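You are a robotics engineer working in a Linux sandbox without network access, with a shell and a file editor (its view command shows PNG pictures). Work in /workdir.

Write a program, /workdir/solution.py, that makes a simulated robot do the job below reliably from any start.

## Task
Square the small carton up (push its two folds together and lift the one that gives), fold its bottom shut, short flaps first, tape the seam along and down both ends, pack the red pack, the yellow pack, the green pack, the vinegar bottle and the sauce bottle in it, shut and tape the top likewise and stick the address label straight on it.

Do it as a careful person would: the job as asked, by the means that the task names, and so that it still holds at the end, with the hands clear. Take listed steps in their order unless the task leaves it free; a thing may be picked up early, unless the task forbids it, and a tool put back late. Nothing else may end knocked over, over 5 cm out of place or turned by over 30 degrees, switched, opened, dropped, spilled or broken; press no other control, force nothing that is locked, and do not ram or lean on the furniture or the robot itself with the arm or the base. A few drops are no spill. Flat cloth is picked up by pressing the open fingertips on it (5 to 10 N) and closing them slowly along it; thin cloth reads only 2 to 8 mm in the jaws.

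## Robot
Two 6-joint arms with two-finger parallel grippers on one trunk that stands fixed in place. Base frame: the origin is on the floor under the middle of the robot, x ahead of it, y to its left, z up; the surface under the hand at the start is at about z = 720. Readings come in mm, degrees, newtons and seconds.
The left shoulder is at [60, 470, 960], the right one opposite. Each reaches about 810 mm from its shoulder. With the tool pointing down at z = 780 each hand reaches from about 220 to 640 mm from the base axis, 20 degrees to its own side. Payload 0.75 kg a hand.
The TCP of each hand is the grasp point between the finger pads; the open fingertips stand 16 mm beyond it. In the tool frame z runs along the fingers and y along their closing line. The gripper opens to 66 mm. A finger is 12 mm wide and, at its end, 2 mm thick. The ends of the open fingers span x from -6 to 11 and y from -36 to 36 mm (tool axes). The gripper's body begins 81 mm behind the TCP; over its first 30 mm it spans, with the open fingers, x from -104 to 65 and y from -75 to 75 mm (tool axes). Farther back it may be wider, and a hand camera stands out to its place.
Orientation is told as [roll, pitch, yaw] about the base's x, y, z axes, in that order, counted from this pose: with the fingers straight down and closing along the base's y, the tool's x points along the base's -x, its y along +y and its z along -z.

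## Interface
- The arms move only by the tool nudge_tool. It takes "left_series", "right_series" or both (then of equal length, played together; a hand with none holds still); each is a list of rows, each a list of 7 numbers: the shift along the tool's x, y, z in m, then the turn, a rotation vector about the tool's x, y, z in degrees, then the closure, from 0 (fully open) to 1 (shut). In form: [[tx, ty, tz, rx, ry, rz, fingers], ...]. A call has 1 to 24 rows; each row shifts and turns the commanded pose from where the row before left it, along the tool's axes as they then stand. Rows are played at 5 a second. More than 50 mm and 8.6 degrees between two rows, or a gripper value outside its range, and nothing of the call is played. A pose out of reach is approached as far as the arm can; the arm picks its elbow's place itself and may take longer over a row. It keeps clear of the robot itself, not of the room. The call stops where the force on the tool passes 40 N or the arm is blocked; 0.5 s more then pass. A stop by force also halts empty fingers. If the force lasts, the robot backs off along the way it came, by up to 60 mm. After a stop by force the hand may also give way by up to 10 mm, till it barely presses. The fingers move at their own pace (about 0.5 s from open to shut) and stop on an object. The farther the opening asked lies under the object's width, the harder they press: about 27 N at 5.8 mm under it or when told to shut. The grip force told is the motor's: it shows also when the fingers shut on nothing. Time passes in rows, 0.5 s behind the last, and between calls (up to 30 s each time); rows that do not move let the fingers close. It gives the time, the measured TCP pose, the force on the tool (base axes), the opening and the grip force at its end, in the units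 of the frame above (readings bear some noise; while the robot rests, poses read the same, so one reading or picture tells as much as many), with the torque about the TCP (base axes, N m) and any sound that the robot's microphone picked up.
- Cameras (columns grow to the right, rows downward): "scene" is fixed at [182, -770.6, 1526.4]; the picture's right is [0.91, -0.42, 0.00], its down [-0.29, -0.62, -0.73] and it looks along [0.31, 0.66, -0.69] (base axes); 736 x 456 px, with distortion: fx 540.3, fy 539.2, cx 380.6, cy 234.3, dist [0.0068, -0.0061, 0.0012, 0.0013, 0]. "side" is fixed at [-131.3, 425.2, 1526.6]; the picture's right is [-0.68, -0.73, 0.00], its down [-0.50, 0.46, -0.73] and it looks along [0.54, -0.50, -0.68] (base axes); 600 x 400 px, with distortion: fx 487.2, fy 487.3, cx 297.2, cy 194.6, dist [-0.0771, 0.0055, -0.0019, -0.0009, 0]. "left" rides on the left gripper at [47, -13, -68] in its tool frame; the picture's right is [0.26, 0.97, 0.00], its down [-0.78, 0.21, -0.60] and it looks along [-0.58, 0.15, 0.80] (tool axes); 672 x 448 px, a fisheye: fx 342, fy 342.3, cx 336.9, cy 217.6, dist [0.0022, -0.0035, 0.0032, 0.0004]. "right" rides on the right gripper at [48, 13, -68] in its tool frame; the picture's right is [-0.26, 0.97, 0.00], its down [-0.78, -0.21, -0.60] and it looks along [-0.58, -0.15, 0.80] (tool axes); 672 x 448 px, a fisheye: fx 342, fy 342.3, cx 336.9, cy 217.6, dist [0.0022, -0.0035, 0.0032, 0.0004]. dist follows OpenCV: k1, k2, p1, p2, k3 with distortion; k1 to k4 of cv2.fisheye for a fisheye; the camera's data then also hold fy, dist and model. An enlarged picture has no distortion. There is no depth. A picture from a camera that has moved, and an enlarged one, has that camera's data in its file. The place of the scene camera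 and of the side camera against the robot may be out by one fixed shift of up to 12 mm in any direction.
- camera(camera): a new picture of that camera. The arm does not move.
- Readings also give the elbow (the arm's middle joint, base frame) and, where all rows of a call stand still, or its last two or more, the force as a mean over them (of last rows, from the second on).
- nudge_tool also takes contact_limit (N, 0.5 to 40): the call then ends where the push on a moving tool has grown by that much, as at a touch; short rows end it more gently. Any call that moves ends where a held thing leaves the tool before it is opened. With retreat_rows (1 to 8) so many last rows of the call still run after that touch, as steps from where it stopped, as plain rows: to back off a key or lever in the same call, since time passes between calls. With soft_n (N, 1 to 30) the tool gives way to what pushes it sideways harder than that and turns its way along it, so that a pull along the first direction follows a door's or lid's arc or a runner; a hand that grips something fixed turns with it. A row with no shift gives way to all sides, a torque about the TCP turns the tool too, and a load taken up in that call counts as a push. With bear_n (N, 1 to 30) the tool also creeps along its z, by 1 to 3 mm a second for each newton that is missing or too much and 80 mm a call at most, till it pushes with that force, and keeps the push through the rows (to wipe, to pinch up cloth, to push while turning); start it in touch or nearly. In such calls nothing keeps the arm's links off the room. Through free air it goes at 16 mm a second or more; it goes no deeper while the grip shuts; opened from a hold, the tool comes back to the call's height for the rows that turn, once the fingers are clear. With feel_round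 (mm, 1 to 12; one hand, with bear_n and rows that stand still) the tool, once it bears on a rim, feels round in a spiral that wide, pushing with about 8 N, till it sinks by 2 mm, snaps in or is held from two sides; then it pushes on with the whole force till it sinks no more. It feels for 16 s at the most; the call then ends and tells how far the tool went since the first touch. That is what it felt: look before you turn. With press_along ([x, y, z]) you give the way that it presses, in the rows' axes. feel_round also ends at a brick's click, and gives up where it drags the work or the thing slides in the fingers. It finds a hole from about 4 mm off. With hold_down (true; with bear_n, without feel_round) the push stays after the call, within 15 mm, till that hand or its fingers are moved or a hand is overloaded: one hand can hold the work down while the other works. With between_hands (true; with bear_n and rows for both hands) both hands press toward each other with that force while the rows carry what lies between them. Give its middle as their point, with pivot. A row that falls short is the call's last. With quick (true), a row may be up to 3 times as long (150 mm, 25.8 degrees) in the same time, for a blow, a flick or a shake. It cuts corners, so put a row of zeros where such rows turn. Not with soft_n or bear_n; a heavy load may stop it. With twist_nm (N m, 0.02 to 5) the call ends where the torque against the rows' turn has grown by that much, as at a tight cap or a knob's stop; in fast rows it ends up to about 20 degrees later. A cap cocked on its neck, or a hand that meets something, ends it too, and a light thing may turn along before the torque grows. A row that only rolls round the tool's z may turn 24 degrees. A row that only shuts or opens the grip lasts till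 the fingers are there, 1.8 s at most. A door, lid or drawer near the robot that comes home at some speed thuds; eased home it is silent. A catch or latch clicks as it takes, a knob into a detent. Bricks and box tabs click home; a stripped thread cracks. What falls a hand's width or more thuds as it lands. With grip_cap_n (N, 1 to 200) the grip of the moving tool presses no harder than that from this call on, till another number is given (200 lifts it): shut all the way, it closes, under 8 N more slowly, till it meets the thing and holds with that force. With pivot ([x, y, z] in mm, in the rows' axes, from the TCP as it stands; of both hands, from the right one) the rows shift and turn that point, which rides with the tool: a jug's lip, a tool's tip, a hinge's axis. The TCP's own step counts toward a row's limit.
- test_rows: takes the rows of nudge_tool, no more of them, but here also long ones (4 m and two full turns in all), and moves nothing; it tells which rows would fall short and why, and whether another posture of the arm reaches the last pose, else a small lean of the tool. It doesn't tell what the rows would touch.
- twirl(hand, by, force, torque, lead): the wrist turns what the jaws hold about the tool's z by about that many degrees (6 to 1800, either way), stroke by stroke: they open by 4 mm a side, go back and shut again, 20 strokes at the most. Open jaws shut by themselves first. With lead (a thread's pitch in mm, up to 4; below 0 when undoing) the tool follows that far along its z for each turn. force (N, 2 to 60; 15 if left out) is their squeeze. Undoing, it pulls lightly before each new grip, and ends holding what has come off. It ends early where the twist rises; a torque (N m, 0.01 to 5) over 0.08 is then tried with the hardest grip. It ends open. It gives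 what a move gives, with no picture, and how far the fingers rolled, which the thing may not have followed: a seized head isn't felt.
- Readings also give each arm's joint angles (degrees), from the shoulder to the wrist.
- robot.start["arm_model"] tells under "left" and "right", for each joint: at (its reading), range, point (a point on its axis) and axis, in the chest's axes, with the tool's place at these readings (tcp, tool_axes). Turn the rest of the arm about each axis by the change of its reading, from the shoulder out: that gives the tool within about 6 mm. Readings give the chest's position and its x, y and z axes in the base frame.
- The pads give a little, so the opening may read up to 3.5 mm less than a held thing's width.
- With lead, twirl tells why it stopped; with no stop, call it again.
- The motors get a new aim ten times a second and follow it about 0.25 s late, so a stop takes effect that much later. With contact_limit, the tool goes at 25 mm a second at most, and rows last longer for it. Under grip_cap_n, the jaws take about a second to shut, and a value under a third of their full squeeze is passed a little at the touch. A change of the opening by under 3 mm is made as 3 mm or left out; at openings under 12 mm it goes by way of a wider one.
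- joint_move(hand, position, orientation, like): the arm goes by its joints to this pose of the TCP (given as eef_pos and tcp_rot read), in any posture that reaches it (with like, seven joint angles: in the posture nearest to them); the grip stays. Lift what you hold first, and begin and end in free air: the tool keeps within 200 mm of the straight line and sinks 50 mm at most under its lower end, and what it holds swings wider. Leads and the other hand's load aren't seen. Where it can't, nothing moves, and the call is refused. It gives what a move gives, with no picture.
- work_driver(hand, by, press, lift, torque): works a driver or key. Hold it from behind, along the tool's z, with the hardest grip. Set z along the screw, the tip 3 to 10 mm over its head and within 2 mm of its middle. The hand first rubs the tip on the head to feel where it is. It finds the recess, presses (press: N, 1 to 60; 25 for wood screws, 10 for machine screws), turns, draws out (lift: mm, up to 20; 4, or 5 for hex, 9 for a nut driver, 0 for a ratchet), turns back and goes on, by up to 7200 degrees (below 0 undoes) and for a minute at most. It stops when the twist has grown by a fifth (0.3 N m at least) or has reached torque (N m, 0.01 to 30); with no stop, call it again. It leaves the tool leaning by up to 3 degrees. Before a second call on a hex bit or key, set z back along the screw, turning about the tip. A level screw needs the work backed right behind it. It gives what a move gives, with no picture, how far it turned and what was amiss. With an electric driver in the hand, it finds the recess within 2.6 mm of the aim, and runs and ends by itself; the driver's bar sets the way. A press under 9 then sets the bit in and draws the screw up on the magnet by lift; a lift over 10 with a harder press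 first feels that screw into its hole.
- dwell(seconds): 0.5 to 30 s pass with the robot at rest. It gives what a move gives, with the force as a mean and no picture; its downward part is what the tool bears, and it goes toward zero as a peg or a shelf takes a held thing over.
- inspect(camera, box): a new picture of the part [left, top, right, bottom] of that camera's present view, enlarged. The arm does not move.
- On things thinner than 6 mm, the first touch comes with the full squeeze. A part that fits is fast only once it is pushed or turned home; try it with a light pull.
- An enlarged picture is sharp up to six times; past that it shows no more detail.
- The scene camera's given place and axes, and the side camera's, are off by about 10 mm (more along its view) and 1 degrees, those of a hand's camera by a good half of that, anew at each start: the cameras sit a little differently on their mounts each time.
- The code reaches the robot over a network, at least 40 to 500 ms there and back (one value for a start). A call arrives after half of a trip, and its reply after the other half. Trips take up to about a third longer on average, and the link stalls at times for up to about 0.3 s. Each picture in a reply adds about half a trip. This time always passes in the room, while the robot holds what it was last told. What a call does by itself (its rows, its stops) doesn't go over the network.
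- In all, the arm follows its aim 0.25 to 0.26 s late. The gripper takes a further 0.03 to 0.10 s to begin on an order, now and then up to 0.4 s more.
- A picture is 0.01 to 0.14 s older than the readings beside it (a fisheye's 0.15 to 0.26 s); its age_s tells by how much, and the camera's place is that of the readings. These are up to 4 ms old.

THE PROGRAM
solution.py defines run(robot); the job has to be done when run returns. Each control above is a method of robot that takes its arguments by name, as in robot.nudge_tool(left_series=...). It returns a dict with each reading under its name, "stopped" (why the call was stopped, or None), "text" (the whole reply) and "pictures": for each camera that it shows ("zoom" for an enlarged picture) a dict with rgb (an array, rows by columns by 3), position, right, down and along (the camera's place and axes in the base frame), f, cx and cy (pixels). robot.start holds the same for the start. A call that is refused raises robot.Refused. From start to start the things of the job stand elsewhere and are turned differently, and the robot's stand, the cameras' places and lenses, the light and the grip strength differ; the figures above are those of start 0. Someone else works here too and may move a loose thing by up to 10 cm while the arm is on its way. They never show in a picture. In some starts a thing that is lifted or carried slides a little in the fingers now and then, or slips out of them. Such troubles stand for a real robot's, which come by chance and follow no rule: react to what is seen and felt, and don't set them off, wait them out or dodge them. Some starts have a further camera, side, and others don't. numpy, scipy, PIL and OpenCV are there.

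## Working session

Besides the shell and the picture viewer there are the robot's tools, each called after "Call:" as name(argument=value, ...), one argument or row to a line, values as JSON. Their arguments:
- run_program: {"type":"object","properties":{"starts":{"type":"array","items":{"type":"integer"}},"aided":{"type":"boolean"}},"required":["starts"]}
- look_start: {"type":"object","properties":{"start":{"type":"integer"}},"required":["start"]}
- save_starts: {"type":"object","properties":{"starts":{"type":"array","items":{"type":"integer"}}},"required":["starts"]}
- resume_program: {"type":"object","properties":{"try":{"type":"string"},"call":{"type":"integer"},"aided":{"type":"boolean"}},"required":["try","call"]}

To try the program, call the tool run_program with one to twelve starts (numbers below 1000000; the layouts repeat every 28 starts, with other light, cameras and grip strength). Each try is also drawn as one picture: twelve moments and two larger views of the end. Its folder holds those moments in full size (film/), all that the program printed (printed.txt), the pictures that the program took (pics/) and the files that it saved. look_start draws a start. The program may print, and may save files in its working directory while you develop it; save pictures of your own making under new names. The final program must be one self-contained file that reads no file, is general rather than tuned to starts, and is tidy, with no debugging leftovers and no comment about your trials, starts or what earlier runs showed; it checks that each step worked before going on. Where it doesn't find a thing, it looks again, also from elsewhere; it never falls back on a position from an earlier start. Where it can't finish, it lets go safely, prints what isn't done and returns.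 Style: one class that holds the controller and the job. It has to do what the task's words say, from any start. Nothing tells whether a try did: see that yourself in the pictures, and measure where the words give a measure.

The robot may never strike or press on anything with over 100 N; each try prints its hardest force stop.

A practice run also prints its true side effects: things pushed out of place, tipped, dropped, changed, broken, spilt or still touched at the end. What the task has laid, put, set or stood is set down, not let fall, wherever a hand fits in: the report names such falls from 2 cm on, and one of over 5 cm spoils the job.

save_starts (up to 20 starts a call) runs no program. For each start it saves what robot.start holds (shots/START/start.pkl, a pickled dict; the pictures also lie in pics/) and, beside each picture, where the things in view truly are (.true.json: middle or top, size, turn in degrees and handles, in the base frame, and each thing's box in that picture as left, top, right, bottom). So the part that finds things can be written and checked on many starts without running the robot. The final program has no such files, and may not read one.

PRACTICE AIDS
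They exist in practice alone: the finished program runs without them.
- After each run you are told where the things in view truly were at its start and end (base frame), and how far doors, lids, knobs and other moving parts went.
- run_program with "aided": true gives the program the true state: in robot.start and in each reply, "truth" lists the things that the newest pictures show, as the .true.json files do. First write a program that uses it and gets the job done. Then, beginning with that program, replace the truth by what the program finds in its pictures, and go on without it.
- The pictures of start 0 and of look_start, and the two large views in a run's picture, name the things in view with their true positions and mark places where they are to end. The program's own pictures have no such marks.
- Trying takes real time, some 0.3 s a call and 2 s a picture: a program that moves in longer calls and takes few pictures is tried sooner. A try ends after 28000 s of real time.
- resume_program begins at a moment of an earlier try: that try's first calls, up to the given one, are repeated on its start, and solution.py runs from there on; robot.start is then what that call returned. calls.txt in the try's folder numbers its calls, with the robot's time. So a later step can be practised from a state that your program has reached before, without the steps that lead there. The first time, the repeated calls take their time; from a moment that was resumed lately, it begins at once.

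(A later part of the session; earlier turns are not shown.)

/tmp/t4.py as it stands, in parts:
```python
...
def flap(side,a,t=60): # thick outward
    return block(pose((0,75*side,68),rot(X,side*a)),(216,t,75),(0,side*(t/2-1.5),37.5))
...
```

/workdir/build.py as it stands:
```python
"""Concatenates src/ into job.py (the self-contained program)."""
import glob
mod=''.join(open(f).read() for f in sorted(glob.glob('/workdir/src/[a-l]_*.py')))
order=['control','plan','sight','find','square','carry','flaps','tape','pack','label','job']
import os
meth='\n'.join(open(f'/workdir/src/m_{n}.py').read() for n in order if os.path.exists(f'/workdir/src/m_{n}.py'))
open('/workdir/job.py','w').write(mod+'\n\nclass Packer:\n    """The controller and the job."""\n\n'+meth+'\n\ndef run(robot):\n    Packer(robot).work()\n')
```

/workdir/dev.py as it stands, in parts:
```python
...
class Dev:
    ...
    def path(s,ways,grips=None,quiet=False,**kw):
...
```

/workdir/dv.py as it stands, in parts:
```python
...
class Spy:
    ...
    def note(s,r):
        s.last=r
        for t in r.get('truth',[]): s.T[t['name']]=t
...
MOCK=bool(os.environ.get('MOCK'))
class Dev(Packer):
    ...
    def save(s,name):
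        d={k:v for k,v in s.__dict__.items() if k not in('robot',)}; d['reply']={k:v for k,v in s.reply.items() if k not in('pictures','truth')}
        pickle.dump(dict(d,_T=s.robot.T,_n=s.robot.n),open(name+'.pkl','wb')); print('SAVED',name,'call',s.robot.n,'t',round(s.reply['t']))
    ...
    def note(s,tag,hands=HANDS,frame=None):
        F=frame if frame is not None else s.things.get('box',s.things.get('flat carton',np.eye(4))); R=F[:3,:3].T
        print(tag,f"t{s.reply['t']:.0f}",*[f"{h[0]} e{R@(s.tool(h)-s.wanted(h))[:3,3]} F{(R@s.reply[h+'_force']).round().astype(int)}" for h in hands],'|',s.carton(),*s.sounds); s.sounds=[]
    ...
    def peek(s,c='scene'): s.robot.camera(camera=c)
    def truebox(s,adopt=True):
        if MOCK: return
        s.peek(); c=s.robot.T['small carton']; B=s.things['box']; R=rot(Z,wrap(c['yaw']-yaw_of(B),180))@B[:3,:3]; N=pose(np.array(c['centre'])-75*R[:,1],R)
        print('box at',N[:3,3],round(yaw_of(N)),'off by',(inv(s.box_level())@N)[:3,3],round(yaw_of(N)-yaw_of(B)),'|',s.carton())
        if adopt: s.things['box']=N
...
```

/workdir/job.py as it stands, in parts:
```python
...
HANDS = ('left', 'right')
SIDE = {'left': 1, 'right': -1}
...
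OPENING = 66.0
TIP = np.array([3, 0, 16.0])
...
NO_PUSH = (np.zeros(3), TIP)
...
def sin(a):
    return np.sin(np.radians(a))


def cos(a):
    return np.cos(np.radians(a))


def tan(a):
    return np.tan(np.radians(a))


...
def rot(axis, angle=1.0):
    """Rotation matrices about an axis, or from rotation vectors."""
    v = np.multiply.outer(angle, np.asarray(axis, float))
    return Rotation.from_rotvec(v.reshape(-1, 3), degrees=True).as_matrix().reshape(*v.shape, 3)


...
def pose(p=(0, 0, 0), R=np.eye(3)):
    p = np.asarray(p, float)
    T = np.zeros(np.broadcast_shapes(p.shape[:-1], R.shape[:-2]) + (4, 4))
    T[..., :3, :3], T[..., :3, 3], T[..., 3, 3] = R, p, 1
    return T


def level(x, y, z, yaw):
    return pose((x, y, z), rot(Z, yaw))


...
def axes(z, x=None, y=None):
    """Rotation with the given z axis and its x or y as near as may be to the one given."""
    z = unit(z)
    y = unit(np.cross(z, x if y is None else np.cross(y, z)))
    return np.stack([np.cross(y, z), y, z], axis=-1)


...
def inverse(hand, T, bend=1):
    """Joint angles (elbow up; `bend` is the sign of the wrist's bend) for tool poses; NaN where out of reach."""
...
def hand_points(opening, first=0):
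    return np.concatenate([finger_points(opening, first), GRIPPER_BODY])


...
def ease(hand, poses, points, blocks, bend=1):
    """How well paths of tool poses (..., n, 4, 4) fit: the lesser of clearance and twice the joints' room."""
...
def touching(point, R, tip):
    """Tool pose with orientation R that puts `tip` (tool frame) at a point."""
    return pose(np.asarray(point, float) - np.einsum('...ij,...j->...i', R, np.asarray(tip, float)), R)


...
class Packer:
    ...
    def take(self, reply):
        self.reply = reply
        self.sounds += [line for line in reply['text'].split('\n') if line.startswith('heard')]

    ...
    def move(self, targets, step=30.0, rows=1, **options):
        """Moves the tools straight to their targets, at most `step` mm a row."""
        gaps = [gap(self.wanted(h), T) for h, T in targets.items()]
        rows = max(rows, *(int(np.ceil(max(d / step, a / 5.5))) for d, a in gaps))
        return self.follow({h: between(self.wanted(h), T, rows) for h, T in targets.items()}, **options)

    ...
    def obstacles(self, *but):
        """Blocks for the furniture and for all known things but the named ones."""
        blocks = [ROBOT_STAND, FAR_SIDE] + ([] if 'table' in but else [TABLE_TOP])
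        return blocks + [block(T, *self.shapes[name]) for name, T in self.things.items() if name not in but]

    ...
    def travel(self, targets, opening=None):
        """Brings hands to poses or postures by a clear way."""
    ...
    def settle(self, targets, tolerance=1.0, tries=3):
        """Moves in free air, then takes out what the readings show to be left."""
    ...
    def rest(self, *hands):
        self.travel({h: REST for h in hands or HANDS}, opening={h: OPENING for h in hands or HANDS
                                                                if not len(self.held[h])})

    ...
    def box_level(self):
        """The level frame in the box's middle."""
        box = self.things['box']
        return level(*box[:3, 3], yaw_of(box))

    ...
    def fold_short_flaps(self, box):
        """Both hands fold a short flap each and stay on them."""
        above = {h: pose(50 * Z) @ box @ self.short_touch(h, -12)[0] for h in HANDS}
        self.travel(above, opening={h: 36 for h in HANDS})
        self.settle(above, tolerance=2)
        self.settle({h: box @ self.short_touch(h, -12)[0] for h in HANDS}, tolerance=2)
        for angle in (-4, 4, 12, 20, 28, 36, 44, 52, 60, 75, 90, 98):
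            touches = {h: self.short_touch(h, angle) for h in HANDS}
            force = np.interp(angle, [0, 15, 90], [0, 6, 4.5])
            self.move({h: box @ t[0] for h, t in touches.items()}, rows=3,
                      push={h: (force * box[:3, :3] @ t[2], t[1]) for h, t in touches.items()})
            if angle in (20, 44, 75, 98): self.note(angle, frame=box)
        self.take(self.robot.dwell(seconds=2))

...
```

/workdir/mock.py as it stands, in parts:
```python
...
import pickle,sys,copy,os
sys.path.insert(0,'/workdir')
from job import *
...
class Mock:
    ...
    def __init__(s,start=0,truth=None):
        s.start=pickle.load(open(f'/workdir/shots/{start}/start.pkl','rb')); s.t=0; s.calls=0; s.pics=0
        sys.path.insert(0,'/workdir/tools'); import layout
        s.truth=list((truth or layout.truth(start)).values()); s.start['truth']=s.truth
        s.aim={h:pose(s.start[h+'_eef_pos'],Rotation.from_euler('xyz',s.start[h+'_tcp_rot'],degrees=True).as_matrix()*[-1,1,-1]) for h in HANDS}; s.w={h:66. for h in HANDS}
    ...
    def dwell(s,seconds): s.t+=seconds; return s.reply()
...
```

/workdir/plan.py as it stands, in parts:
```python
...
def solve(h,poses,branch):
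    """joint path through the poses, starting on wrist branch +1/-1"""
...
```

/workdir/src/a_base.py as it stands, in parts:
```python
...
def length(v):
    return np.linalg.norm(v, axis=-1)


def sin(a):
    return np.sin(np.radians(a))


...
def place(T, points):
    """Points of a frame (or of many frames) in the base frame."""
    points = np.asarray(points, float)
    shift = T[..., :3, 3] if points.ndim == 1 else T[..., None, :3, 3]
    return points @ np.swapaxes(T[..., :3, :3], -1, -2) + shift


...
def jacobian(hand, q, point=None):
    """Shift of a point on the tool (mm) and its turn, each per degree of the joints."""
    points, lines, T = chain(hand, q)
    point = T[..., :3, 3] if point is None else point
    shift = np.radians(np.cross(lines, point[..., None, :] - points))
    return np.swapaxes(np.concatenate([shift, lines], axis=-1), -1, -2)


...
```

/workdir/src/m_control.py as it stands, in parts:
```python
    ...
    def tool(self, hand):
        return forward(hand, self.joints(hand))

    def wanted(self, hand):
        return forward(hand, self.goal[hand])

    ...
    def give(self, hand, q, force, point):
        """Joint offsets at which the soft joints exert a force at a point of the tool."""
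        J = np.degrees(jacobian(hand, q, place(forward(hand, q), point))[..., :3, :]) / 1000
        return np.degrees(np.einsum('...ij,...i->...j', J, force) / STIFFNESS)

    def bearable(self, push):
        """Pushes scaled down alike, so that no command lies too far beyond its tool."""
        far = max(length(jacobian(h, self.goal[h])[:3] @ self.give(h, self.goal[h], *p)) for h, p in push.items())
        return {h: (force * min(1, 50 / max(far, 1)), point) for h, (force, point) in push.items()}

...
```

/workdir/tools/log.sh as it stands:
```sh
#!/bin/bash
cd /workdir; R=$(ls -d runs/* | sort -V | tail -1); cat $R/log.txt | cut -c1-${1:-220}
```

```bash
cd /workdir && cat > src/m_flaps.py <<'E'
    # ------------------------------------------------------------------ folding the flaps

    @staticmethod
    def short_touch(hand, angle):
        """Tool pose that puts a fingertip on a short flap folded by an angle, the fingertip, and the way it pushes."""
        s = SIDE[hand]
        radial, normal = s * sin(angle) * X + cos(angle) * Z, s * cos(angle) * X - sin(angle) * Z
        R, tip = axes(-Z + s * X * tan(25) - s * Y * tan(8), y=-X), (3, 18 * s, 16)
        return touching([-110 * s, 0, 64] + (56 - angle / 45) * radial - 2 * normal, R, tip), tip, normal

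    @staticmethod
    def straddle(hand, roll, opening, w, flip=1):
        """A hand across a long flap's end: one finger lies on the short flap, the other rolls over the long one."""
        across = sin(roll) * np.array([-sin(29), 0, cos(29)]) - cos(roll) * Y
        T = touching((75, -w, 63), axes((-cos(29), 0, -sin(29)), y=flip * across), (3, -flip * (opening / 2 + 1), 16))
        return pose(R=rot(Z, 180 * (hand == 'left'))) @ T

    def straddle_way(self, hand, box):
        """The room for a hand's straddle, and the best way round for the hand and its wrist."""
        ways = list(itertools.product((1, -1), (1, -1)))
        scores = []
        for flip, bend in ways:
            poses = [self.straddle(hand, *step, flip) for step in STRADDLE[::2]]
            poses = [pose(95 * Z) @ poses[0], *poses, poses[-1] @ pose(-80 * Z)]
            scores.append(ease(hand, (box @ poses)[None], hand_points(OPENING), self.obstacles('box'), bend)[0])
        return max(scores), ways[np.minimum(scores, 20).argmax()]

    def fold_short_flaps(self, box):
        """Both hands crease a short flap each."""
        above = {h: pose(50 * Z) @ box @ self.short_touch(h, -12)[0] for h in HANDS}
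        self.travel(above, opening={h: 36 for h in HANDS})
        self.settle(above, tolerance=2)
        self.settle({h: box @ self.short_touch(h, -12)[0] for h in HANDS}, tolerance=2)
        for angle in (-4, 4, 12, 20, 28, 36, 44, 52, 60, 75, 90, 98, 75, 50):
            touches = {h: self.short_touch(h, angle) for h in HANDS}
            force = np.interp(angle, [0, 15, 90], [0, 6, 4.5])
            self.move({h: box @ t[0] for h, t in touches.items()}, rows=3,
                      push={h: (force * box[:3, :3] @ t[2], t[1]) for h, t in touches.items()})
            if angle in (20, 98): self.note(angle, frame=box)
            if angle == 98:
                break
        self.move({h: box @ self.short_touch(h, 45)[0] for h in HANDS}, step=10, push={h: NO_PUSH for h in HANDS})
        self.move({h: box @ pose((-25 * SIDE[h], 0, 70)) @ self.short_touch(h, 20)[0] for h in HANDS},
                  opening={h: OPENING for h in HANDS}, free=True)

    def fold_long_flaps(self, box):
        """The hands hold the short flaps and the box down, and roll the long flaps over them in turn."""
        ways = {h: self.straddle_way(h, box)[1] for h in HANDS}
        print([self.straddle_way(h, box) for h in HANDS])

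        def at(step, up=0.0, hands=HANDS):
            return {h: pose(up * Z) @ box @ self.straddle(h, *step, ways[h][0]) for h in hands}

        self.travel({h: inverse(h, T, ways[h][1]) for h, T in at(STRADDLE[0], 95).items()})
        self.settle(at(STRADDLE[0], 90), tolerance=2)
        self.settle(at(STRADDLE[0], 32), tolerance=2)
        self.move(at(STRADDLE[0]), rows=6, push={h: (-6 * Z, TIP) for h in HANDS})
        self.move(at(STRADDLE[0]), rows=3, push={h: (-20 * Z, TIP) for h in HANDS})
        self.note('down', frame=box)
        for hand in ('right', 'left'):
            for step in STRADDLE[1:]:
                inward = np.interp(step[0], [50, 65, 90], [0, 5, 3]) * -SIDE[hand] * box[:3, 1]
                self.move(at(step, 0, [hand]), rows=4, opening={hand: step[1]}, push={hand: (inward - 20 * Z, TIP)})
                self.note(step, frame=box)
        self.take(self.robot.dwell(seconds=1))
        last = (90, 62, STRADDLE[-1][2])
        self.move(at(last), rows=4, opening={h: last[1] for h in HANDS}, push={h: (-10 * Z, TIP) for h in HANDS})
        self.move(at(last, 4), rows=3, push={h: NO_PUSH for h in HANDS})
        self.note('open', frame=box)
        self.move({h: T @ pose(-80 * Z) for h, T in at(last, 10).items()}, step=12)

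    @staticmethod
    def hold_touch(angle, u=-30):
        """The left hand with a fingertip on each long flap."""
        return touching((u, 0, 70 + 54 * cos(angle)), axes(-Z + X * tan(42), x=-X), (9, 0, 16))

    def shut_flaps(self, box):
        """The left hand presses both long flaps shut and stays on them."""
        self.travel({'left': pose(50 * Z) @ box @ self.hold_touch(35)}, opening={'left': OPENING})
        self.settle({'left': pose(12 * Z) @ box @ self.hold_touch(35)}, tolerance=2)
        for angle, force in ((45, 3), (55, 8), (65, 12), (75, 15), (85, 17), (90, 20)):
            self.move({'left': box @ self.hold_touch(angle)}, rows=3, push={'left': (-force * Z, TIP)},
                      opening={'left': min(OPENING, 150 - 108 * sin(angle))})
            self.note(angle, frame=box)

    def fold_flaps(self):
        """Folds the upper flaps, short ones first."""
        box = self.box_level()
        self.fold_short_flaps(box)
        self.fold_long_flaps(box)
E
python3 - <<'E'
s=open('/workdir/src/m_flaps.py').read()
s=s.replace("(-4, 4, 12, 20, 28, 36, 44, 52, 60, 75, 90, 98, 75, 50)","(-4, 4, 12, 20, 28, 36, 44, 52, 60, 75, 90, 98)").replace("            if angle == 98:\n                break\n","")
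open('/workdir/src/m_flaps.py','w').write(s)
E
cat >> src/b_const.py <<'E'
# Roll, opening and distance from the seam of a hand that folds a long flap from its end.
STRADDLE = [(38, 66, 46), (50, 66, 46), (60, 66, 46), (70, 66, 44), (78, 63, 40), (84, 56, 35), (88, 48, 29),
            (90, 40, 22), (90, 32, 16)]
E
python3 build.py
cat > solution.py <<'E'
import sys; sys.path.insert(0,'/workdir')
from dv import *
@guard
def run(robot):
    p=Dev(robot,f'/workdir/runs/072_start13/s3.pkl')
    if MOCK: p.robot.r.aim=dict(p.aim)
    p.fold_flaps(); p.rest(); p.truebox(); p.save('s4')
    p.shut_flaps(p.box_level()); p.peek('side'); p.truebox(False)
E
python3 mock.py 13 | grep -v " e\["
cat > /tmp/t6.py <<'E'
import sys; sys.path.insert(0,'/workdir'); sys.path.insert(0,'/workdir/tools')
from dv import *; import mock
p=Dev(mock.Mock(13),'/workdir/runs/072_start13/s3.pkl'); p.things={}
for z in (864,792):
  for yaw in (-30,-41,-55,-70):
    print(z,yaw,*[f"({x},{y})"+str([ (int(max(-9,r)),w) for h in HANDS for r,w in [p.straddle_way(h,level(x,y,z,yaw))]]).replace(' ','') for x,y in ((355,-60),(355,-120),(400,-120),(355,-170))])
E
python3 /tmp/t6.py
```

```text
[(np.float64(26.117449871794527), (1, 1)), (np.float64(23.164652575213353), (1, 1))]
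SAVED s4 call 151 t 73
start 13 calls 68 pics 1 t 86
864 -30 (355,-60)[(55,(1,1)),(-9,(1,1))] (355,-120)[(60,(1,1)),(-9,(-1,1))] (400,-120)[(50,(1,1)),(-9,(1,1))] (355,-170)[(64,(1,1)),(-9,(-1,1))]
864 -41 (355,-60)[(27,(1,1)),(27,(1,1))] (355,-120)[(30,(1,1)),(22,(1,1))] (400,-120)[(21,(1,1)),(4,(-1,1))] (355,-170)[(34,(1,1)),(17,(-1,1))]
864 -55 (355,-60)[(-9,(1,-1)),(59,(1,1))] (355,-120)[(-9,(1,1)),(51,(1,1))] (400,-120)[(-9,(1,-1)),(42,(1,1))] (355,-170)[(-3,(1,1)),(43,(1,1))]
864 -70 (355,-60)[(20,(-1,1)),(90,(1,1))] (355,-120)[(9,(-1,1)),(78,(1,1))] (400,-120)[(15,(-1,1)),(72,(1,1))] (355,-170)[(1,(-1,1)),(67,(1,1))]
792 -30 (355,-60)[(22,(1,1)),(-9,(1,1))] (355,-120)[(22,(1,1)),(5,(-1,1))] (400,-120)[(50,(1,1)),(-9,(1,1))] (355,-170)[(22,(1,1)),(5,(-1,1))]
792 -41 (355,-60)[(24,(1,1)),(37,(1,1))] (355,-120)[(30,(1,1)),(35,(1,1))] (400,-120)[(20,(1,1)),(18,(-1,1))] (355,-170)[(32,(1,1)),(31,(1,1))]
792 -55 (355,-60)[(-1,(-1,-1)),(62,(1,1))] (355,-120)[(-7,(-1,1)),(64,(1,1))] (400,-120)[(-9,(1,-1)),(54,(1,1))] (355,-170)[(-2,(1,1)),(57,(1,1))]
792 -70 (355,-60)[(29,(1,-1)),(81,(1,1))] (355,-120)[(19,(-1,1)),(86,(1,1))] (400,-120)[(23,(1,-1)),(75,(1,1))] (355,-170)[(10,(-1,1)),(82,(1,1))]
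```

Call:
resume_program(
  try="072_start13",
  call=94,
  aided=true,
)

```text
start 13: the program ran to its end; ended at 244 s after 64 calls; force stops 0; side effects: sampler back is still touched; sampler back bottom is still touched; picture: runs/073_start13/film.png
truly, at the start (base frame, mm): small carton middle [396.0, 50.0, 722.0], turned -91.0 degrees; red pack middle [400.0, 326.0, 782.0], turned 91.0 degrees; small carton inside top [334.0, 52.0, 798.0], turned -91.0 degrees; yellow pack middle [325.0, 320.0, 782.0], turned 94.0 degrees; green pack middle [250.0, 314.0, 782.0], turned 97.0 degrees; vinegar bottle middle [363.0, 418.0, 772.0], turned 94.0 degrees; sauce bottle middle [273.0, 411.0, 772.0], turned 94.0 degrees; address label middle [442.0, -327.0, 795.0], turned -86.0 degrees; small carton front bottom flap middle [289.0, 53.0, 722.0], turned to 0.0 degrees (shut 90.0, open 0.0); small carton left bottom flap middle [294.0, 88.0, 728.0], turned to 0.0 degrees (shut 90.0, open 0.0); small carton back bottom flap middle [286.0, -97.0, 731.0], turned to 0.0 degrees (shut 90.0, open 0.0); small carton left wall middle [396.0, 85.0, 728.0], turned to 2.0 degrees (shut 90.0, open 0.0); small carton back wall middle [392.0, -100.0, 731.0], turned to 178.0 degrees (shut 90.0, open 0.0); small carton right bottom flap middle [289.0, -132.0, 724.0], turned to -0.0 degrees (shut 90.0, open 0.0); sampler tray middle [322.0, 360.0, 727.0], turned 94.0 degrees; small carton right wall middle [391.0, -135.0, 724.0], turned to 2.0 degrees (shut 90.0, open 0.0)
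truly, at the end (base frame, mm): small carton middle [304.0, -213.0, 864.0], turned -37.0 degrees; red pack middle [400.0, 326.0, 782.0], turned 91.0 degrees; small carton inside top [350.0, -151.0, 926.0], turned -37.0 degrees; yellow pack middle [325.0, 320.0, 782.0], turned 94.0 degrees; green pack middle [250.0, 314.0, 782.0], turned 97.0 degrees; vinegar bottle middle [363.0, 418.0, 772.0], turned 94.0 degrees; sauce bottle middle [273.0, 411.0, 772.0], turned 94.0 degrees; address label middle [442.0, -327.0, 795.0], turned -86.0 degrees; small carton back bottom flap middle [383.0, -108.0, 963.0], turned to 36.2 degrees (shut 90.0, open 0.0); small carton left bottom flap middle [291.0, -108.0, 931.0], turned to 85.4 degrees (shut 90.0, open 0.0); small carton back wall middle [396.0, -90.0, 864.0], turned to 90.2 degrees (shut 90.0, open 0.0); small carton front bottom flap middle [317.0, -195.0, 963.0], turned to 35.2 degrees (shut 90.0, open 0.0); small carton right bottom flap middle [409.0, -195.0, 931.0], turned to 85.6 degrees (shut 90.0, open 0.0); small carton left wall middle [260.0, -85.0, 864.0], turned to 89.8 degrees (shut 90.0, open 0.0); small carton right wall middle [440.0, -218.0, 864.0], turned to 89.8 degrees (shut 90.0, open 0.0); small carton back top flap middle [397.0, -89.0, 758.0], turned to -1.7 degrees (shut 90.0, open 0.0)
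truly, parts that move: small carton front bottom flap turns from 90 (shut) to 0 (open) degrees: 0 at the start, 0 to 64.8 on the way, 35.2 at the end; small carton left bottom flap turns from 90 (shut) to 0 (open) degrees: 0 at the start, 0 to 98.4 on the way, 85.4 at the end; small carton back bottom flap turns from 90 (shut) to 0 (open) degrees: 0 at the start, 0 to 70.9 on the way, 36.2 at the end; small carton left wall turns from 90 (shut) to 0 (open) degrees: 2 at the start, 2 to 95 on the way, 89.8 at the end; small carton back wall turns from 90 (shut) to 0 (open) degrees: 178 at the start, 85 to 178 on the way, 90.2 at the end; small carton right bottom flap turns from 90 (shut) to 0 (open) degrees: -0 at the start, -0 to 99.6 on the way, 85.6 at the end; small carton right wall turns from 90 (shut) to 0 (open) degrees: 2 at the start, 2 to 95 on the way, 89.8 at the end; small carton right top flap turns from 90 (shut) to 0 (open) degrees: -0 at the start, -0 to -0 on the way, -0 at the end
```

```bash
cd /workdir && tools/log.sh
```

```text
20 t165 l e[ 0.9 -0.2  1.1] F[-10   2  -1] r e[-2.1  0.5 -1.7] F[8 5 1] | lbf:21 lw:88 rbf:23 rw:88 c[312, -170, 864] -42 90
98 t175 l e[ 1.3  0.7 -0.1] F[ 3 -2  5] r e[-2.   0.6 -1.2] F[-1  0  4] | lbf:94 lw:88 rbf:98 rw:88 c[312, -170, 864] -43 90
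[(np.float64(26.117449871794527), (1, 1)), (np.float64(23.164652575213353), (1, 1))]
down t195 l e[ 1.2  1.6 -3.8] F[ 2  0 20] r e[ 0.2  0.4 -2.7] F[-2 -2 26] | lbf:98 lw:88 rbf:100 rw:88 c[312, -170, 864] -43 90
(50, 66, 46) t196 l e[ 1.1  1.9 -4. ] F[ 1  0 20] r e[-0.5  2.2 -2.7] F[-1  1 19] | fbf:1 lbf:98 lw:88 rbf:98 rw:88 c[312, -170, 864] -43 90
(60, 66, 46) t198 l e[ 1.   1.7 -3.9] F[ 1  1 18] r e[-0.8  3.9 -2.4] F[-2 -4 17] | fbf:10 lbf:98 lw:88 rbf:97 rw:88 c[312, -170, 864] -43 90
(70, 66, 44) t199 l e[ 1.   1.8 -4. ] F[ 0 -1 19] r e[-0.8  3.1 -2.8] F[ 0 -2 18] | fbf:19 lbf:98 lw:88 rbf:97 rw:88 c[312, -170, 864] -43 90
(78, 63, 40) t200 l e[ 1.7  3.8 -3.9] F[-6  4 22] r e[-3.2  1.  -3.6] F[-1 -8 18] | fbf:29 lbf:98 lw:88 rbf:97 rw:88 c[314, -168, 864] -43 90
(84, 56, 35) t202 l e[ 2.   6.  -3.8] F[-8  5 23] r e[-4.9 -0.6 -4.6] F[ -2 -10  18] | fbf:40 lbf:98 lw:88 rbf:97 rw:88 c[315, -166, 864] -43 90
(88, 48, 29) t203 l e[ 2.8  9.1 -3.9] F[-6  5 22] r e[-8.1  0.  -6.1] F[-4 -9 18] | fbf:52 lbf:98 lw:88 rbf:97 rw:88 c[318, -164, 864] -43 90
(90, 40, 22) t205 l e[ 3.1 12.5 -4.3] F[-6  5 20] r e[-9.9 -1.1 -6.7] F[ -5 -10  17] | fbf:61 lbf:98 lw:88 rbf:97 rw:88 c[320, -161, 863] -43 90
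(90, 32, 16) t206 l e[ 3.7 18.2 -5.5] F[-5  7 19] r e[-10.9   0.3  -6.1] F[ -5 -11  17] | fbf:64 lbf:98 lw:88 rbf:97 rw:88 c[325, -156, 862] -43 90
(50, 66, 46) t207 l e[ 4.9 16.1 -5.5] F[-7  6 16] r e[-11.    0.8  -6.2] F[-5 -8 16] | bbf:4 fbf:64 lbf:96 lw:88 rbf:97 rw:88 c[325, -156, 862] -42 90
(60, 66, 46) t209 l e[ 5.6 13.3 -5.6] F[-4  8 16] r e[-11.2   1.   -6.1] F[-4 -9 17] | bbf:13 fbf:64 lbf:95 lw:88 rbf:97 rw:88 c[326, -156, 862] -42 90
(70, 66, 44) t210 l e[ 5.6 13.  -6. ] F[-1  7 16] r e[-11.1   1.1  -6.1] F[-5 -7 18] | bbf:23 fbf:64 lbf:95 lw:88 rbf:97 rw:88 c[326, -156, 862] -42 90
(78, 63, 40) t212 l e[ 6.2 14.3 -6.7] F[-3  7 15] r e[-11.1   1.3  -6.1] F[-3 -9 15] | bbf:35 fbf:64 lbf:95 lw:88 rbf:97 rw:88 c[326, -155, 862] -42 90
(84, 56, 35) t213 l e[ 7.1 16.6 -7.6] F[-2  7 16] r e[-11.2   1.5  -6.1] F[-4 -8 18] | bbf:47 fbf:64 lbf:95 lw:88 rbf:97 rw:88 c[326, -155, 862] -42 90
(88, 48, 29) t215 l e[ 8.5 19.8 -8.7] F[ 0  7 14] r e[-11.3   1.6  -6.1] F[-3 -7 16] | bbf:56 fbf:64 lbf:96 lw:88 rbf:97 rw:88 c[326, -155, 862] -42 90
(90, 40, 22) t216 l e[ 9.8 23.4 -9.3] F[-2  9 14] r e[-11.2   1.6  -6.2] F[-3 -8 17] | bbf:65 fbf:65 lbf:96 lw:88 rbf:97 rw:88 c[326, -155, 862] -42 90
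(90, 32, 16) t218 l e[11.1 26.7 -8.9] F[-1  9 15] r e[-11.2   1.6  -6.2] F[-3 -8 16] | bbf:71 fbf:65 lbf:96 lw:88 rbf:97 rw:88 c[326, -155, 862] -42 90
open t222 l e[ 4.   3.6 -2.6] F[ 0 -1 -2] r e[-6.2  2.  -0.4] F[-1  1 -2] | bbf:38 fbf:42 lbf:88 lw:88 rbf:88 rw:88 c[327, -163, 865] -39 91
box at [ 377.2 -112.7  864. ] -39 off by [ 8.7 11.3  0. ] 3 | bbf:36 fbf:36 lbf:86 lw:90 rbf:86 rw:90 c[330, -171, 864] -39 90
SAVED s4 call 148 t 231
45 t237 l e[ 2.4 -0.2  2.7] F[-2  0  6] r e[ 0.2  0.6 -0.1] F[1 2 1] | bbf:36 btf:5 fbf:54 lbf:87 lw:90 rbf:87 rw:90 c[323, -182, 864] -39 88
55 t238 l e[ 2.1  5.6 -3.8] F[0 2 7] r e[ 0.2  0.6 -0.1] F[1 2 2] | bbf:38 btf:5 fbf:65 lbf:88 lw:90 rbf:88 rw:90 c[321, -184, 863] -39 89
65 t240 l e[  0.4   8.7 -14.6] F[1 1 6] r e[ 0.1  0.6 -0.1] F[1 2 2] | bbf:46 btf:4 fbf:36 lbf:86 lw:90 rbf:87 rw:90 c[315, -194, 864] -38 90
75 t241 l e[ -0.5   9.7 -21. ] F[1 2 6] r e[ 0.2  0.5 -0.1] F[2 1 1] | bbf:37 btf:2 fbf:36 lbf:86 lw:90 rbf:86 rw:90 c[307, -208, 864] -37 90
85 t243 l e[ -0.3   8.  -12.3] F[-5  4 15] r e[ 0.1  0.4 -0.2] F[1 1 2] | bbf:36 fbf:35 lbf:85 lw:90 rbf:86 rw:90 c[305, -211, 864] -37 90
90 t244 l e[ 0.4  5.7 -7.7] F[-8  3 22] r e[ 0.1  0.4 -0.2] F[2 2 0] | bbf:36 btf:-2 fbf:35 lbf:85 lw:90 rbf:86 rw:90 c[304, -213, 864] -37 90
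box at [ 349.1 -153.1  864. ] -37 off by [  3.6 -49.    0. ] 2 | bbf:36 btf:-2 fbf:35 lbf:85 lw:90 rbf:86 rw:90 c[304, -213, 864] -37 90
```

```bash
cd /workdir && python3 - <<'E'
s=open('/workdir/src/m_control.py').read()
s=s.replace('''    def bearable(self, push):''','''    def shortfall(self, hand, directions):
        """The added force that would take out what the tool lags along some directions."""
        q, point, D = self.goal[hand], self.push[hand][1], np.atleast_2d(directions)
        lag = place(self.wanted(hand), point) - place(self.tool(hand), point)
        softness = D @ jacobian(hand, q, place(self.wanted(hand), point))[:3] @ self.give(hand, q, D, point).T
        return np.linalg.solve(softness, D @ lag) @ D

    def bearable(self, push):''')
open('/workdir/src/m_control.py','w').write(s)
s=open('/workdir/src/m_flaps.py').read()
s=s.replace("def straddle(hand, roll, opening, w, flip=1):","def straddle(hand, roll, opening, u, w, flip=1):").replace("touching((75, -w, 63)","touching((u, -w, 63)")
a=s.index("        self.move(at(STRADDLE[0]), rows=6"); b=s.index("    @staticmethod\n    def hold_touch")
s=s[:a]+'''        self.move(at(STRADDLE[0]), rows=7, push={h: (-12 * Z, TIP) for h in HANDS})
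        self.note('down', frame=box)
        extra = {h: np.zeros(3) for h in HANDS}
        for step in STRADDLE[1:] + STRADDLE[-1:]:
            self.move(at(step), rows=4, opening={h: step[1] for h in HANDS},
                      push={h: (extra[h] - 12 * Z, TIP) for h in HANDS})
            self.note((step, [(box[:3,:3].T@extra[h])[:2].round() for h in HANDS]), frame=box)
            extra = {h: limited(extra[h] + 0.8 * self.shortfall(h, [X, Y]), 11) for h in HANDS}
        last = (90, 62, *STRADDLE[-1][2:])
        self.move(at(last, 4), rows=5, opening={h: last[1] for h in HANDS}, push={h: NO_PUSH for h in HANDS})
        self.note('open', frame=box)
        self.move({h: T @ pose(-70 * Z) for h, T in at(last, 10).items()}, step=12)

'''+s[b:]
s=s.replace("for step in STRADDLE[::2]]","for step in STRADDLE[::3]]").replace("self.hold_touch(35)","self.hold_touch(42)")
open('/workdir/src/m_flaps.py','w').write(s)
s=open('/workdir/src/b_const.py').read()
s=s[:s.index("# Roll, opening")]+'''# Roll, opening and fingertip's place (u, w) of a hand that folds a long flap from its end.
STRADDLE = [(38, 66, 75, 46), (52, 66, 75, 46), (62, 66, 75, 46), (70, 66, 75, 44), (78, 63, 75, 40),
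            (84, 56, 75, 35), (88, 48, 77, 29), (90, 39, 82, 23), (90, 29, 88, 19), (90, 19, 93, 18)]
'''
open('/workdir/src/b_const.py','w').write(s)
s=open('/workdir/src/a_base.py').read()
s=s.replace('''def sin(a):''','''def limited(v, most):
    return v * min(1, most / max(length(v), 1e-9))


def sin(a):''')
open('/workdir/src/a_base.py','w').write(s)
E
python3 build.py; python3 mock.py 13 | grep -v " e\["
```

```text
[(np.float64(26.117449871794527), (1, 1)), (np.float64(18.14279876250461), (-1, 1))]
SAVED s4 call 141 t 61
start 13 calls 58 pics 1 t 75
```

Call:
resume_program(
  try="072_start13",
  call=94,
  aided=true,
)

```text
start 13: the program ran to its end; ended at 229 s after 54 calls; force stops 0; side effects: sampler front bottom is still touched; sampler back bottom is still touched; picture: runs/074_start13/film.png
truly, at the start (base frame, mm): small carton middle [396.0, 50.0, 722.0], turned -91.0 degrees; red pack middle [400.0, 326.0, 782.0], turned 91.0 degrees; small carton inside top [334.0, 52.0, 798.0], turned -91.0 degrees; yellow pack middle [325.0, 320.0, 782.0], turned 94.0 degrees; green pack middle [250.0, 314.0, 782.0], turned 97.0 degrees; vinegar bottle middle [363.0, 418.0, 772.0], turned 94.0 degrees; sauce bottle middle [273.0, 411.0, 772.0], turned 94.0 degrees; address label middle [442.0, -327.0, 795.0], turned -86.0 degrees; small carton front bottom flap middle [289.0, 53.0, 722.0], turned to 0.0 degrees (shut 90.0, open 0.0); small carton left bottom flap middle [294.0, 88.0, 728.0], turned to 0.0 degrees (shut 90.0, open 0.0); small carton back bottom flap middle [286.0, -97.0, 731.0], turned to 0.0 degrees (shut 90.0, open 0.0); small carton left wall middle [396.0, 85.0, 728.0], turned to 2.0 degrees (shut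 90.0, open 0.0); small carton back wall middle [392.0, -100.0, 731.0], turned to 178.0 degrees (shut 90.0, open 0.0); small carton right bottom flap middle [289.0, -132.0, 724.0], turned to -0.0 degrees (shut 90.0, open 0.0); sampler tray middle [322.0, 360.0, 727.0], turned 94.0 degrees; small carton right wall middle [391.0, -135.0, 724.0], turned to 2.0 degrees (shut 90.0, open 0.0)
truly, at the end (base frame, mm): small carton middle [357.0, 75.0, 864.0], turned -17.0 degrees; red pack middle [400.0, 326.0, 782.0], turned 91.0 degrees; small carton inside top [380.0, 149.0, 926.0], turned -17.0 degrees; yellow pack middle [325.0, 320.0, 782.0], turned 94.0 degrees; green pack middle [250.0, 314.0, 782.0], turned 97.0 degrees; vinegar bottle middle [363.0, 418.0, 772.0], turned 94.0 degrees; sauce bottle middle [273.0, 411.0, 772.0], turned 94.0 degrees; address label middle [442.0, -327.0, 795.0], turned -86.0 degrees; small carton front bottom flap middle [368.0, 112.0, 932.0], turned to 89.6 degrees (shut 90.0, open 0.0); small carton left bottom flap middle [310.0, 171.0, 928.0], turned to 89.7 degrees (shut 90.0, open 0.0); small carton back bottom flap middle [398.0, 205.0, 965.0], turned to 28.4 degrees (shut 90.0, open 0.0); small carton right bottom flap middle [450.0, 127.0, 928.0], turned to 89.7 degrees (shut 90.0, open 0.0); small carton left wall middle [273.0, 182.0, 864.0], turned to 89.9 degrees (shut 90.0, open 0.0); small carton back wall middle [403.0, 222.0, 863.0], turned to 90.1 degrees (shut 90.0, open 0.0); small carton right wall middle [487.0, 115.0, 864.0], turned to 89.9 degrees (shut 90.0, open 0.0); small carton front top flap middle [357.0, 75.0, 758.0], turned to 1.1 degrees (shut 90.0, open 0.0)
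truly, parts that move: small carton front bottom flap turns from 90 (shut) to 0 (open) degrees: 0 at the start, 0 to 89.6 on the way, 89.6 at the end; small carton left bottom flap turns from 90 (shut) to 0 (open) degrees: 0 at the start, 0 to 97.6 on the way, 89.7 at the end; small carton back bottom flap turns from 90 (shut) to 0 (open) degrees: 0 at the start, 0 to 56 on the way, 28.4 at the end; small carton left wall turns from 90 (shut) to 0 (open) degrees: 2 at the start, 2 to 92.5 on the way, 89.9 at the end; small carton back wall turns from 90 (shut) to 0 (open) degrees: 178 at the start, 87.5 to 178 on the way, 90.1 at the end; small carton right bottom flap turns from 90 (shut) to 0 (open) degrees: -0 at the start, -0 to 98.9 on the way, 89.7 at the end; small carton right wall turns from 90 (shut) to 0 (open) degrees: 2 at the start, 2 to 92.5 on the way, 89.9 at the end; small carton front top flap turns from 90 (shut) to 0 (open) degrees: 0.5 at the start, 0 to 1.1 on the way, 1.1 at the end
```

```bash
cd /workdir && tools/log.sh 260 | sed 's/array//g'
```

```text
20 t166 l e[0.1 0.  1.2] F[-10   2  -1] r e[-2.   0.1 -0.8] F[7 4 0] | lbf:23 lw:88 rbf:20 rw:88 c[309, -168, 864] -43 90
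98 t175 l e[-0.5 -0.3 -1. ] F[ 4 -2  4] r e[-3.6  0.9 -2.2] F[0 0 5] | lbf:95 lw:88 rbf:99 rw:88 c[309, -168, 864] -44 90
[(np.float64(26.117449871794527), (1, 1)), (np.float64(18.14279876250461), (-1, 1))]
down t189 l e[-0.2  0.9 -2.4] F[-3  1 13] r e[1.2 0.9 1.2] F[ 0  0 18] | lbf:98 lw:88 rbf:93 rw:88 c[310, -167, 864] -43 90
((52, 66, 75, 46), [([0., 0.]), ([0., 0.])]) t190 l e[-0.  -2.1 -2.3] F[-2  0 10] r e[1. 3. 1.] F[ 0  1 13] | bbf:4 fbf:1 lbf:96 lw:88 rbf:93 rw:88 c[309, -168, 864] -43 90
((62, 66, 75, 46), [([-1.,  1.]), ([-1., -3.])]) t192 l e[-0.3 -3.1 -2.4] F[-2 -1 10] r e[ 1.   1.3 -0.3] F[ 2  2 12] | bbf:11 fbf:8 lbf:95 lw:88 rbf:93 rw:88 c[308, -169, 864] -43 90
((70, 66, 75, 44), [([-2.,  2.]), ([-1., -5.])]) t193 l e[-0.4 -0.2 -2.8] F[-5  1 12] r e[ 1.3 -0.5 -0.8] F[ 1 -2 12] | bbf:17 fbf:16 lbf:95 lw:88 rbf:93 rw:88 c[309, -168, 864] -43 90
((78, 63, 75, 40), [([-1.,  1.]), ([-2., -4.])]) t195 l e[ 2.5  8.6 -4. ] F[-9  4 11] r e[ 0.5 -2.8 -1.9] F[ 1 -5 13] | bbf:26 fbf:25 lbf:95 lw:88 rbf:95 rw:88 c[311, -165, 864] -43 90
((84, 56, 75, 35), [([ 0., -1.]), ([-1., -1.])]) t196 l e[ 5.9 21.7 -5.1] F[-6  7 11] r e[-1.5 -2.2 -2.9] F[ -2 -12  11] | bbf:32 fbf:36 lbf:95 lw:88 rbf:96 rw:88 c[315, -162, 864] -43 90
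((88, 48, 77, 29), [([ 4., -6.]), ([-1.,  3.])]) t198 l e[11.2 25.5 -3.8] F[-2 10  9] r e[-4.4 -0.7 -3.7] F[ -2 -12   9] | bbf:42 fbf:49 lbf:93 lw:87 rbf:97 rw:87 c[318, -163, 864] -42 90
   STOP stopped in row 4 (left hand): the held thing left the tool; the commanded pose is now the measured one
((90, 39, 82, 23), [([-4., -8.]), ([1., 5.])]) t200 l e[0. 0. 0.] F[-1  0  2] r e[0. 0. 0.] F[ 2 -3  4] | bbf:56 fbf:62 lbf:94 lw:88 rbf:95 rw:88 c[316, -169, 865] -38 90
((90, 29, 88, 19), [([-4., -8.]), ([1., 5.])]) t202 l e[ 9.4 27.3 -0.3] F[15  6  2] r e[-16.1   1.1  -3.3] F[-11 -14   8] | bbf:56 fbf:69 lbf:95 lw:92 rbf:98 rw:92 c[319, -166, 865] -39 90
   STOP stopped in row 4 (left hand): the arm was blocked; the commanded pose is now the measured one
((90, 19, 93, 18), [([ -2., -11.]), ([6., 7.])]) t203 l e[0. 0. 0.] F[-5  2  3] r e[0. 0. 0.] F[ 1 -1  0] | bbf:56 fbf:70 lbf:95 lw:92 rbf:96 rw:92 c[320, -164, 867] -38 91
   STOP stopped in row 4 (left hand): the arm was blocked; the commanded pose is now the measured one
((90, 19, 93, 18), [([ -2., -11.]), ([6., 7.])]) t205 l e[0. 0. 0.] F[-2  1  2] r e[0. 0. 0.] F[ 1 -3  0] | bbf:56 fbf:70 lbf:94 lw:92 rbf:96 rw:92 c[320, -164, 866] -39 90
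open t207 l e[ 1.1 -2.   5.6] F[ 2  0 -1] r e[-0.3  0.4  1.5] F[ 1  1 -2] | bbf:37 fbf:37 lbf:86 lw:90 rbf:86 rw:90 c[295, -174, 864] -38 86
box at [376.9 136.7 864. ] -17 off by [-158.4  196.5    0. ] 25 | bbf:27 fbf:33 lbf:85 lw:90 rbf:85 rw:90 c[355, 65, 864] -17 90
SAVED s4 call 135 t 215
45 t223 l e[ 0.4 -5.5  5.8] F[ 0 -1  4] r e[-2.5  3.5  7.9] F[2 1 1] | bbf:27 fbf:40 lbf:86 lw:90 rbf:86 rw:90 c[355, 65, 864] -17 90
55 t224 l e[-1.8 -4.7  1.1] F[-1 -2  6] r e[-2.5  3.5  7.9] F[2 2 1] | bbf:28 fbf:45 lbf:86 lw:90 rbf:87 rw:90 c[356, 72, 864] -17 90
65 t225 l e[-3.  -4.8 -1.8] F[ 0 -3  6] r e[-2.5  3.5  7.9] F[1 1 3] | bbf:28 fbf:59 lbf:88 lw:90 rbf:88 rw:90 c[356, 72, 864] -17 90
75 t226 l e[-4.5 -4.3 -3.2] F[ 0 -1  9] r e[-2.6  3.4  7.9] F[2 1 2] | bbf:28 fbf:71 lbf:88 lw:90 rbf:88 rw:90 c[357, 74, 864] -17 90
85 t228 l e[-4.4 -3.  -4.6] F[-1 -2  9] r e[-2.6  3.4  7.9] F[2 2 1] | bbf:28 fbf:86 lbf:89 lw:90 rbf:89 rw:90 c[357, 75, 864] -17 90
90 t229 l e[-4.1 -3.2 -2.3] F[-6  0 18] r e[-2.6  3.5  7.9] F[1 1 1] | bbf:28 fbf:90 ftf:1 lbf:90 lw:90 rbf:90 rw:90 c[357, 75, 864] -17 90
box at [378.9 146.7 864. ] -17 off by [-1.  10.1  0. ] 0 | bbf:28 fbf:90 ftf:1 lbf:90 lw:90 rbf:90 rw:90 c[357, 75, 864] -17 90
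```

```bash
cd /workdir && cat > src/m_flaps.py <<'E'
    # ------------------------------------------------------------------ folding the flaps

    @staticmethod
    def flap_touch(hand, long, angle):
        """Tool pose that puts a fingertip on a flap folded by an angle, that fingertip, and the way it pushes.

        The left hand has the left short flap and the far long one, the right hand the other two.
        """
        s = SIDE[hand]
        if long:
            hinge, inward, radius, tip = s * np.array([-25, 75, 68 * s]), -s * Y, 60 - angle / 20, TIP
            R = axes(-Z + s * X * tan(30) - s * Y * tan(30), y=Y)
        else:
            hinge, inward, radius, tip = np.array([-110 * s, 0, 64]), s * X, 56 - angle / 45, (3, 18 * s, 16)
            R = axes(-Z + s * X * tan(25) - s * Y * tan(8), y=-X)
        radial, normal = sin(angle) * inward + cos(angle) * Z, cos(angle) * inward - sin(angle) * Z
        return touching(hinge + radius * radial - (5 if long else 2) * normal, R, tip), tip, normal

    @staticmethod
    def straddle(roll):
        """The right hand across the near flap's end: one finger lies on the short flap, the other rolls over."""
        across = sin(roll) * np.array([-sin(29), 0, cos(29)]) - cos(roll) * Y
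        return touching((75, -42, 63), axes((-cos(29), 0, -sin(29)), y=across), (3, -34, 16))

    def flap_strokes(self):
        """The poses that each hand goes through in folding the flaps, stroke by stroke."""
        strokes = {h: [[self.flap_touch(h, long, a)[0] for a in (-12, 45, 95)] for long in (False, True)] for h in HANDS}
        strokes['right'].append([pose(90 * Z) @ self.straddle(35), *map(self.straddle, (35, 70, 104)),
                                 self.straddle(60) @ pose(-80 * Z)])
        return strokes

    def push_flaps(self, box, hands, long, first, last):
        """Folds flaps from one angle to another, adding force as the hands lag, and stays on them."""
        def touches(angle):
            return {h: self.flap_touch(h, long, angle) for h in hands}

        above = {h: pose(55 * Z) @ box @ t[0] for h, t in touches(first - 12).items()}
        self.travel(above, opening={h: 0 if long else 36 for h in hands})
        self.settle(above, tolerance=2)
        self.settle({h: box @ t[0] for h, t in touches(first - 12).items()}, tolerance=2)
        extra = dict.fromkeys(hands, 0.0)
        for angle in [*np.arange(first - 4, last, 8), last, last]:
            force = np.interp(angle - first, [0, 15 + first / 2], [0, 6])
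            self.move({h: box @ t[0] for h, t in touches(angle).items()}, rows=3,
                      push={h: ((force + extra[h]) * box[:3, :3] @ t[2], t[1]) for h, t in touches(angle).items()})
            for hand, (_, _, normal) in touches(angle).items() if long and force > 3 else ():
                normal = box[:3, :3] @ normal
                extra[hand] = np.clip(extra[hand] + 0.7 * self.shortfall(hand, normal) @ normal, -3, 4 + angle / 20)
            if long or angle == last: self.note((angle, [round(v) for v in extra.values()]), hands, frame=box)

    def leave_flaps(self, box, hands, long):
        self.move({h: box @ self.flap_touch(h, long, 42)[0] for h in hands}, step=8, push={h: NO_PUSH for h in hands})
        self.move({h: box @ pose((-25 * SIDE[h], 0, 70)) @ self.flap_touch(h, long, 20)[0] for h in hands},
                  opening={h: OPENING for h in hands}, free=True)

    def fold_flaps(self):
        """Folds the upper flaps, short ones first, and creases them.

        A long flap jams on short ones that have sprung back, so these are held down till it lies over them.
        """
        box = self.box_level()

        def roll(angle, up=0.0):
            return {'right': pose(up * Z) @ box @ self.straddle(angle)}

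        self.push_flaps(box, HANDS, False, 0, 98)
        self.leave_flaps(box, ['right'], False)
        self.travel(roll(35, 95))
        self.settle(roll(35, 90), tolerance=2)
        self.settle(roll(35, 32), tolerance=2)
        self.move(roll(35), rows=7, push={'right': (-14 * Z, TIP)})
        for angle in (50, 62, 72, 82, 90, 97, 104):
            self.move(roll(angle), rows=4, push={'right': (np.interp(angle, [50, 85], [0, 3]) * box[:3, 1] - 15 * Z, TIP)})
            self.note(('roll', angle), frame=box)
        self.leave_flaps(box, ['left'], False)
        self.note('left off', frame=box)
        self.push_flaps(box, ['left'], True, 0, 90)
        self.move(roll(60), rows=8, push={'right': (-8 * Z, TIP)})
        self.move(roll(60, 6), rows=3, push={'right': NO_PUSH})
        self.move({'right': roll(60, 10)['right'] @ pose(-80 * Z)}, step=12)
        self.note('out', frame=box)
        self.push_flaps(box, ['right'], True, 20, 90)
        self.leave_flaps(box, HANDS, True)

    @staticmethod
    def hold_touch(angle, u=-30):
        """The left hand with a fingertip on each long flap."""
        return touching((u, 0, 70 + 54 * cos(angle)), axes(-Z + X * tan(42), x=-X), (9, 0, 16))

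    def shut_flaps(self, box):
        """The left hand presses both long flaps shut and stays on them."""
        self.travel({'left': pose(50 * Z) @ box @ self.hold_touch(42)}, opening={'left': OPENING})
        self.settle({'left': pose(12 * Z) @ box @ self.hold_touch(42)}, tolerance=2)
        for angle, force in ((50, 2), (58, 7), (66, 11), (75, 14), (85, 17), (90, 20)):
            self.move({'left': box @ self.hold_touch(angle)}, rows=3, push={'left': (-force * Z, TIP)},
                      opening={'left': min(OPENING, 150 - 108 * sin(angle))})
            self.note(angle, ['left'], frame=box)
E
python3 - <<'E'
s=open('/workdir/src/b_const.py').read()
open('/workdir/src/b_const.py','w').write(s[:s.index("# Roll, opening")])
E
python3 build.py; python3 mock.py 13 | grep -v " e\["
cat > /tmp/t6.py <<'E'
import sys; sys.path.insert(0,'/workdir'); sys.path.insert(0,'/workdir/tools')
from dv import *; import mock
p=Dev(mock.Mock(13),'/workdir/runs/072_start13/s3.pkl'); p.things={}
S=p.flap_strokes()
for z in (864,792):
  for yaw in (-30,-41,-55,-70):
    print(z,yaw,*[f"({x},{y})"+str([int(max(-9,ease(h,(level(x,y,z,yaw)@np.array(s))[None],hand_points(66),p.obstacles())[0])) for h in HANDS for s in S[h]]).replace(' ','') for x,y in ((355,-60),(355,-120),(400,-120),(355,-170))])
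E
python3 /tmp/t6.py
```

```text
SAVED s4 call 192 t 116
start 13 calls 109 pics 1 t 129
864 -30 (355,-60)[75,48,50,99,1] (355,-120)[60,57,57,104,0] (400,-120)[50,65,37,99,-9] (355,-170)[-9,56,59,102,-3]
864 -41 (355,-60)[82,63,73,79,32] (355,-120)[65,71,75,85,25] (400,-120)[54,59,62,94,13] (355,-170)[29,50,74,93,19]
864 -55 (355,-60)[83,79,96,54,62] (355,-120)[65,57,95,60,52] (400,-120)[53,-9,85,68,44] (355,-170)[34,-9,92,69,43]
864 -70 (355,-60)[83,38,94,30,91] (355,-120)[60,-9,95,34,78] (400,-120)[45,-9,103,42,73] (355,-170)[14,-9,97,42,66]
792 -30 (355,-60)[65,28,58,84,16] (355,-120)[54,37,72,88,14] (400,-120)[45,48,52,86,-9] (355,-170)[26,47,81,93,12]
792 -41 (355,-60)[59,46,74,64,45] (355,-120)[57,53,86,69,39] (400,-120)[48,50,70,78,26] (355,-170)[33,43,94,76,34]
792 -55 (355,-60)[61,69,85,37,71] (355,-120)[58,51,92,44,66] (400,-120)[47,34,84,53,58] (355,-170)[35,30,93,53,58]
792 -70 (355,-60)[73,45,73,9,89] (355,-120)[54,-9,73,16,92] (400,-120)[41,-9,82,24,83] (355,-170)[29,-9,75,25,82]
```

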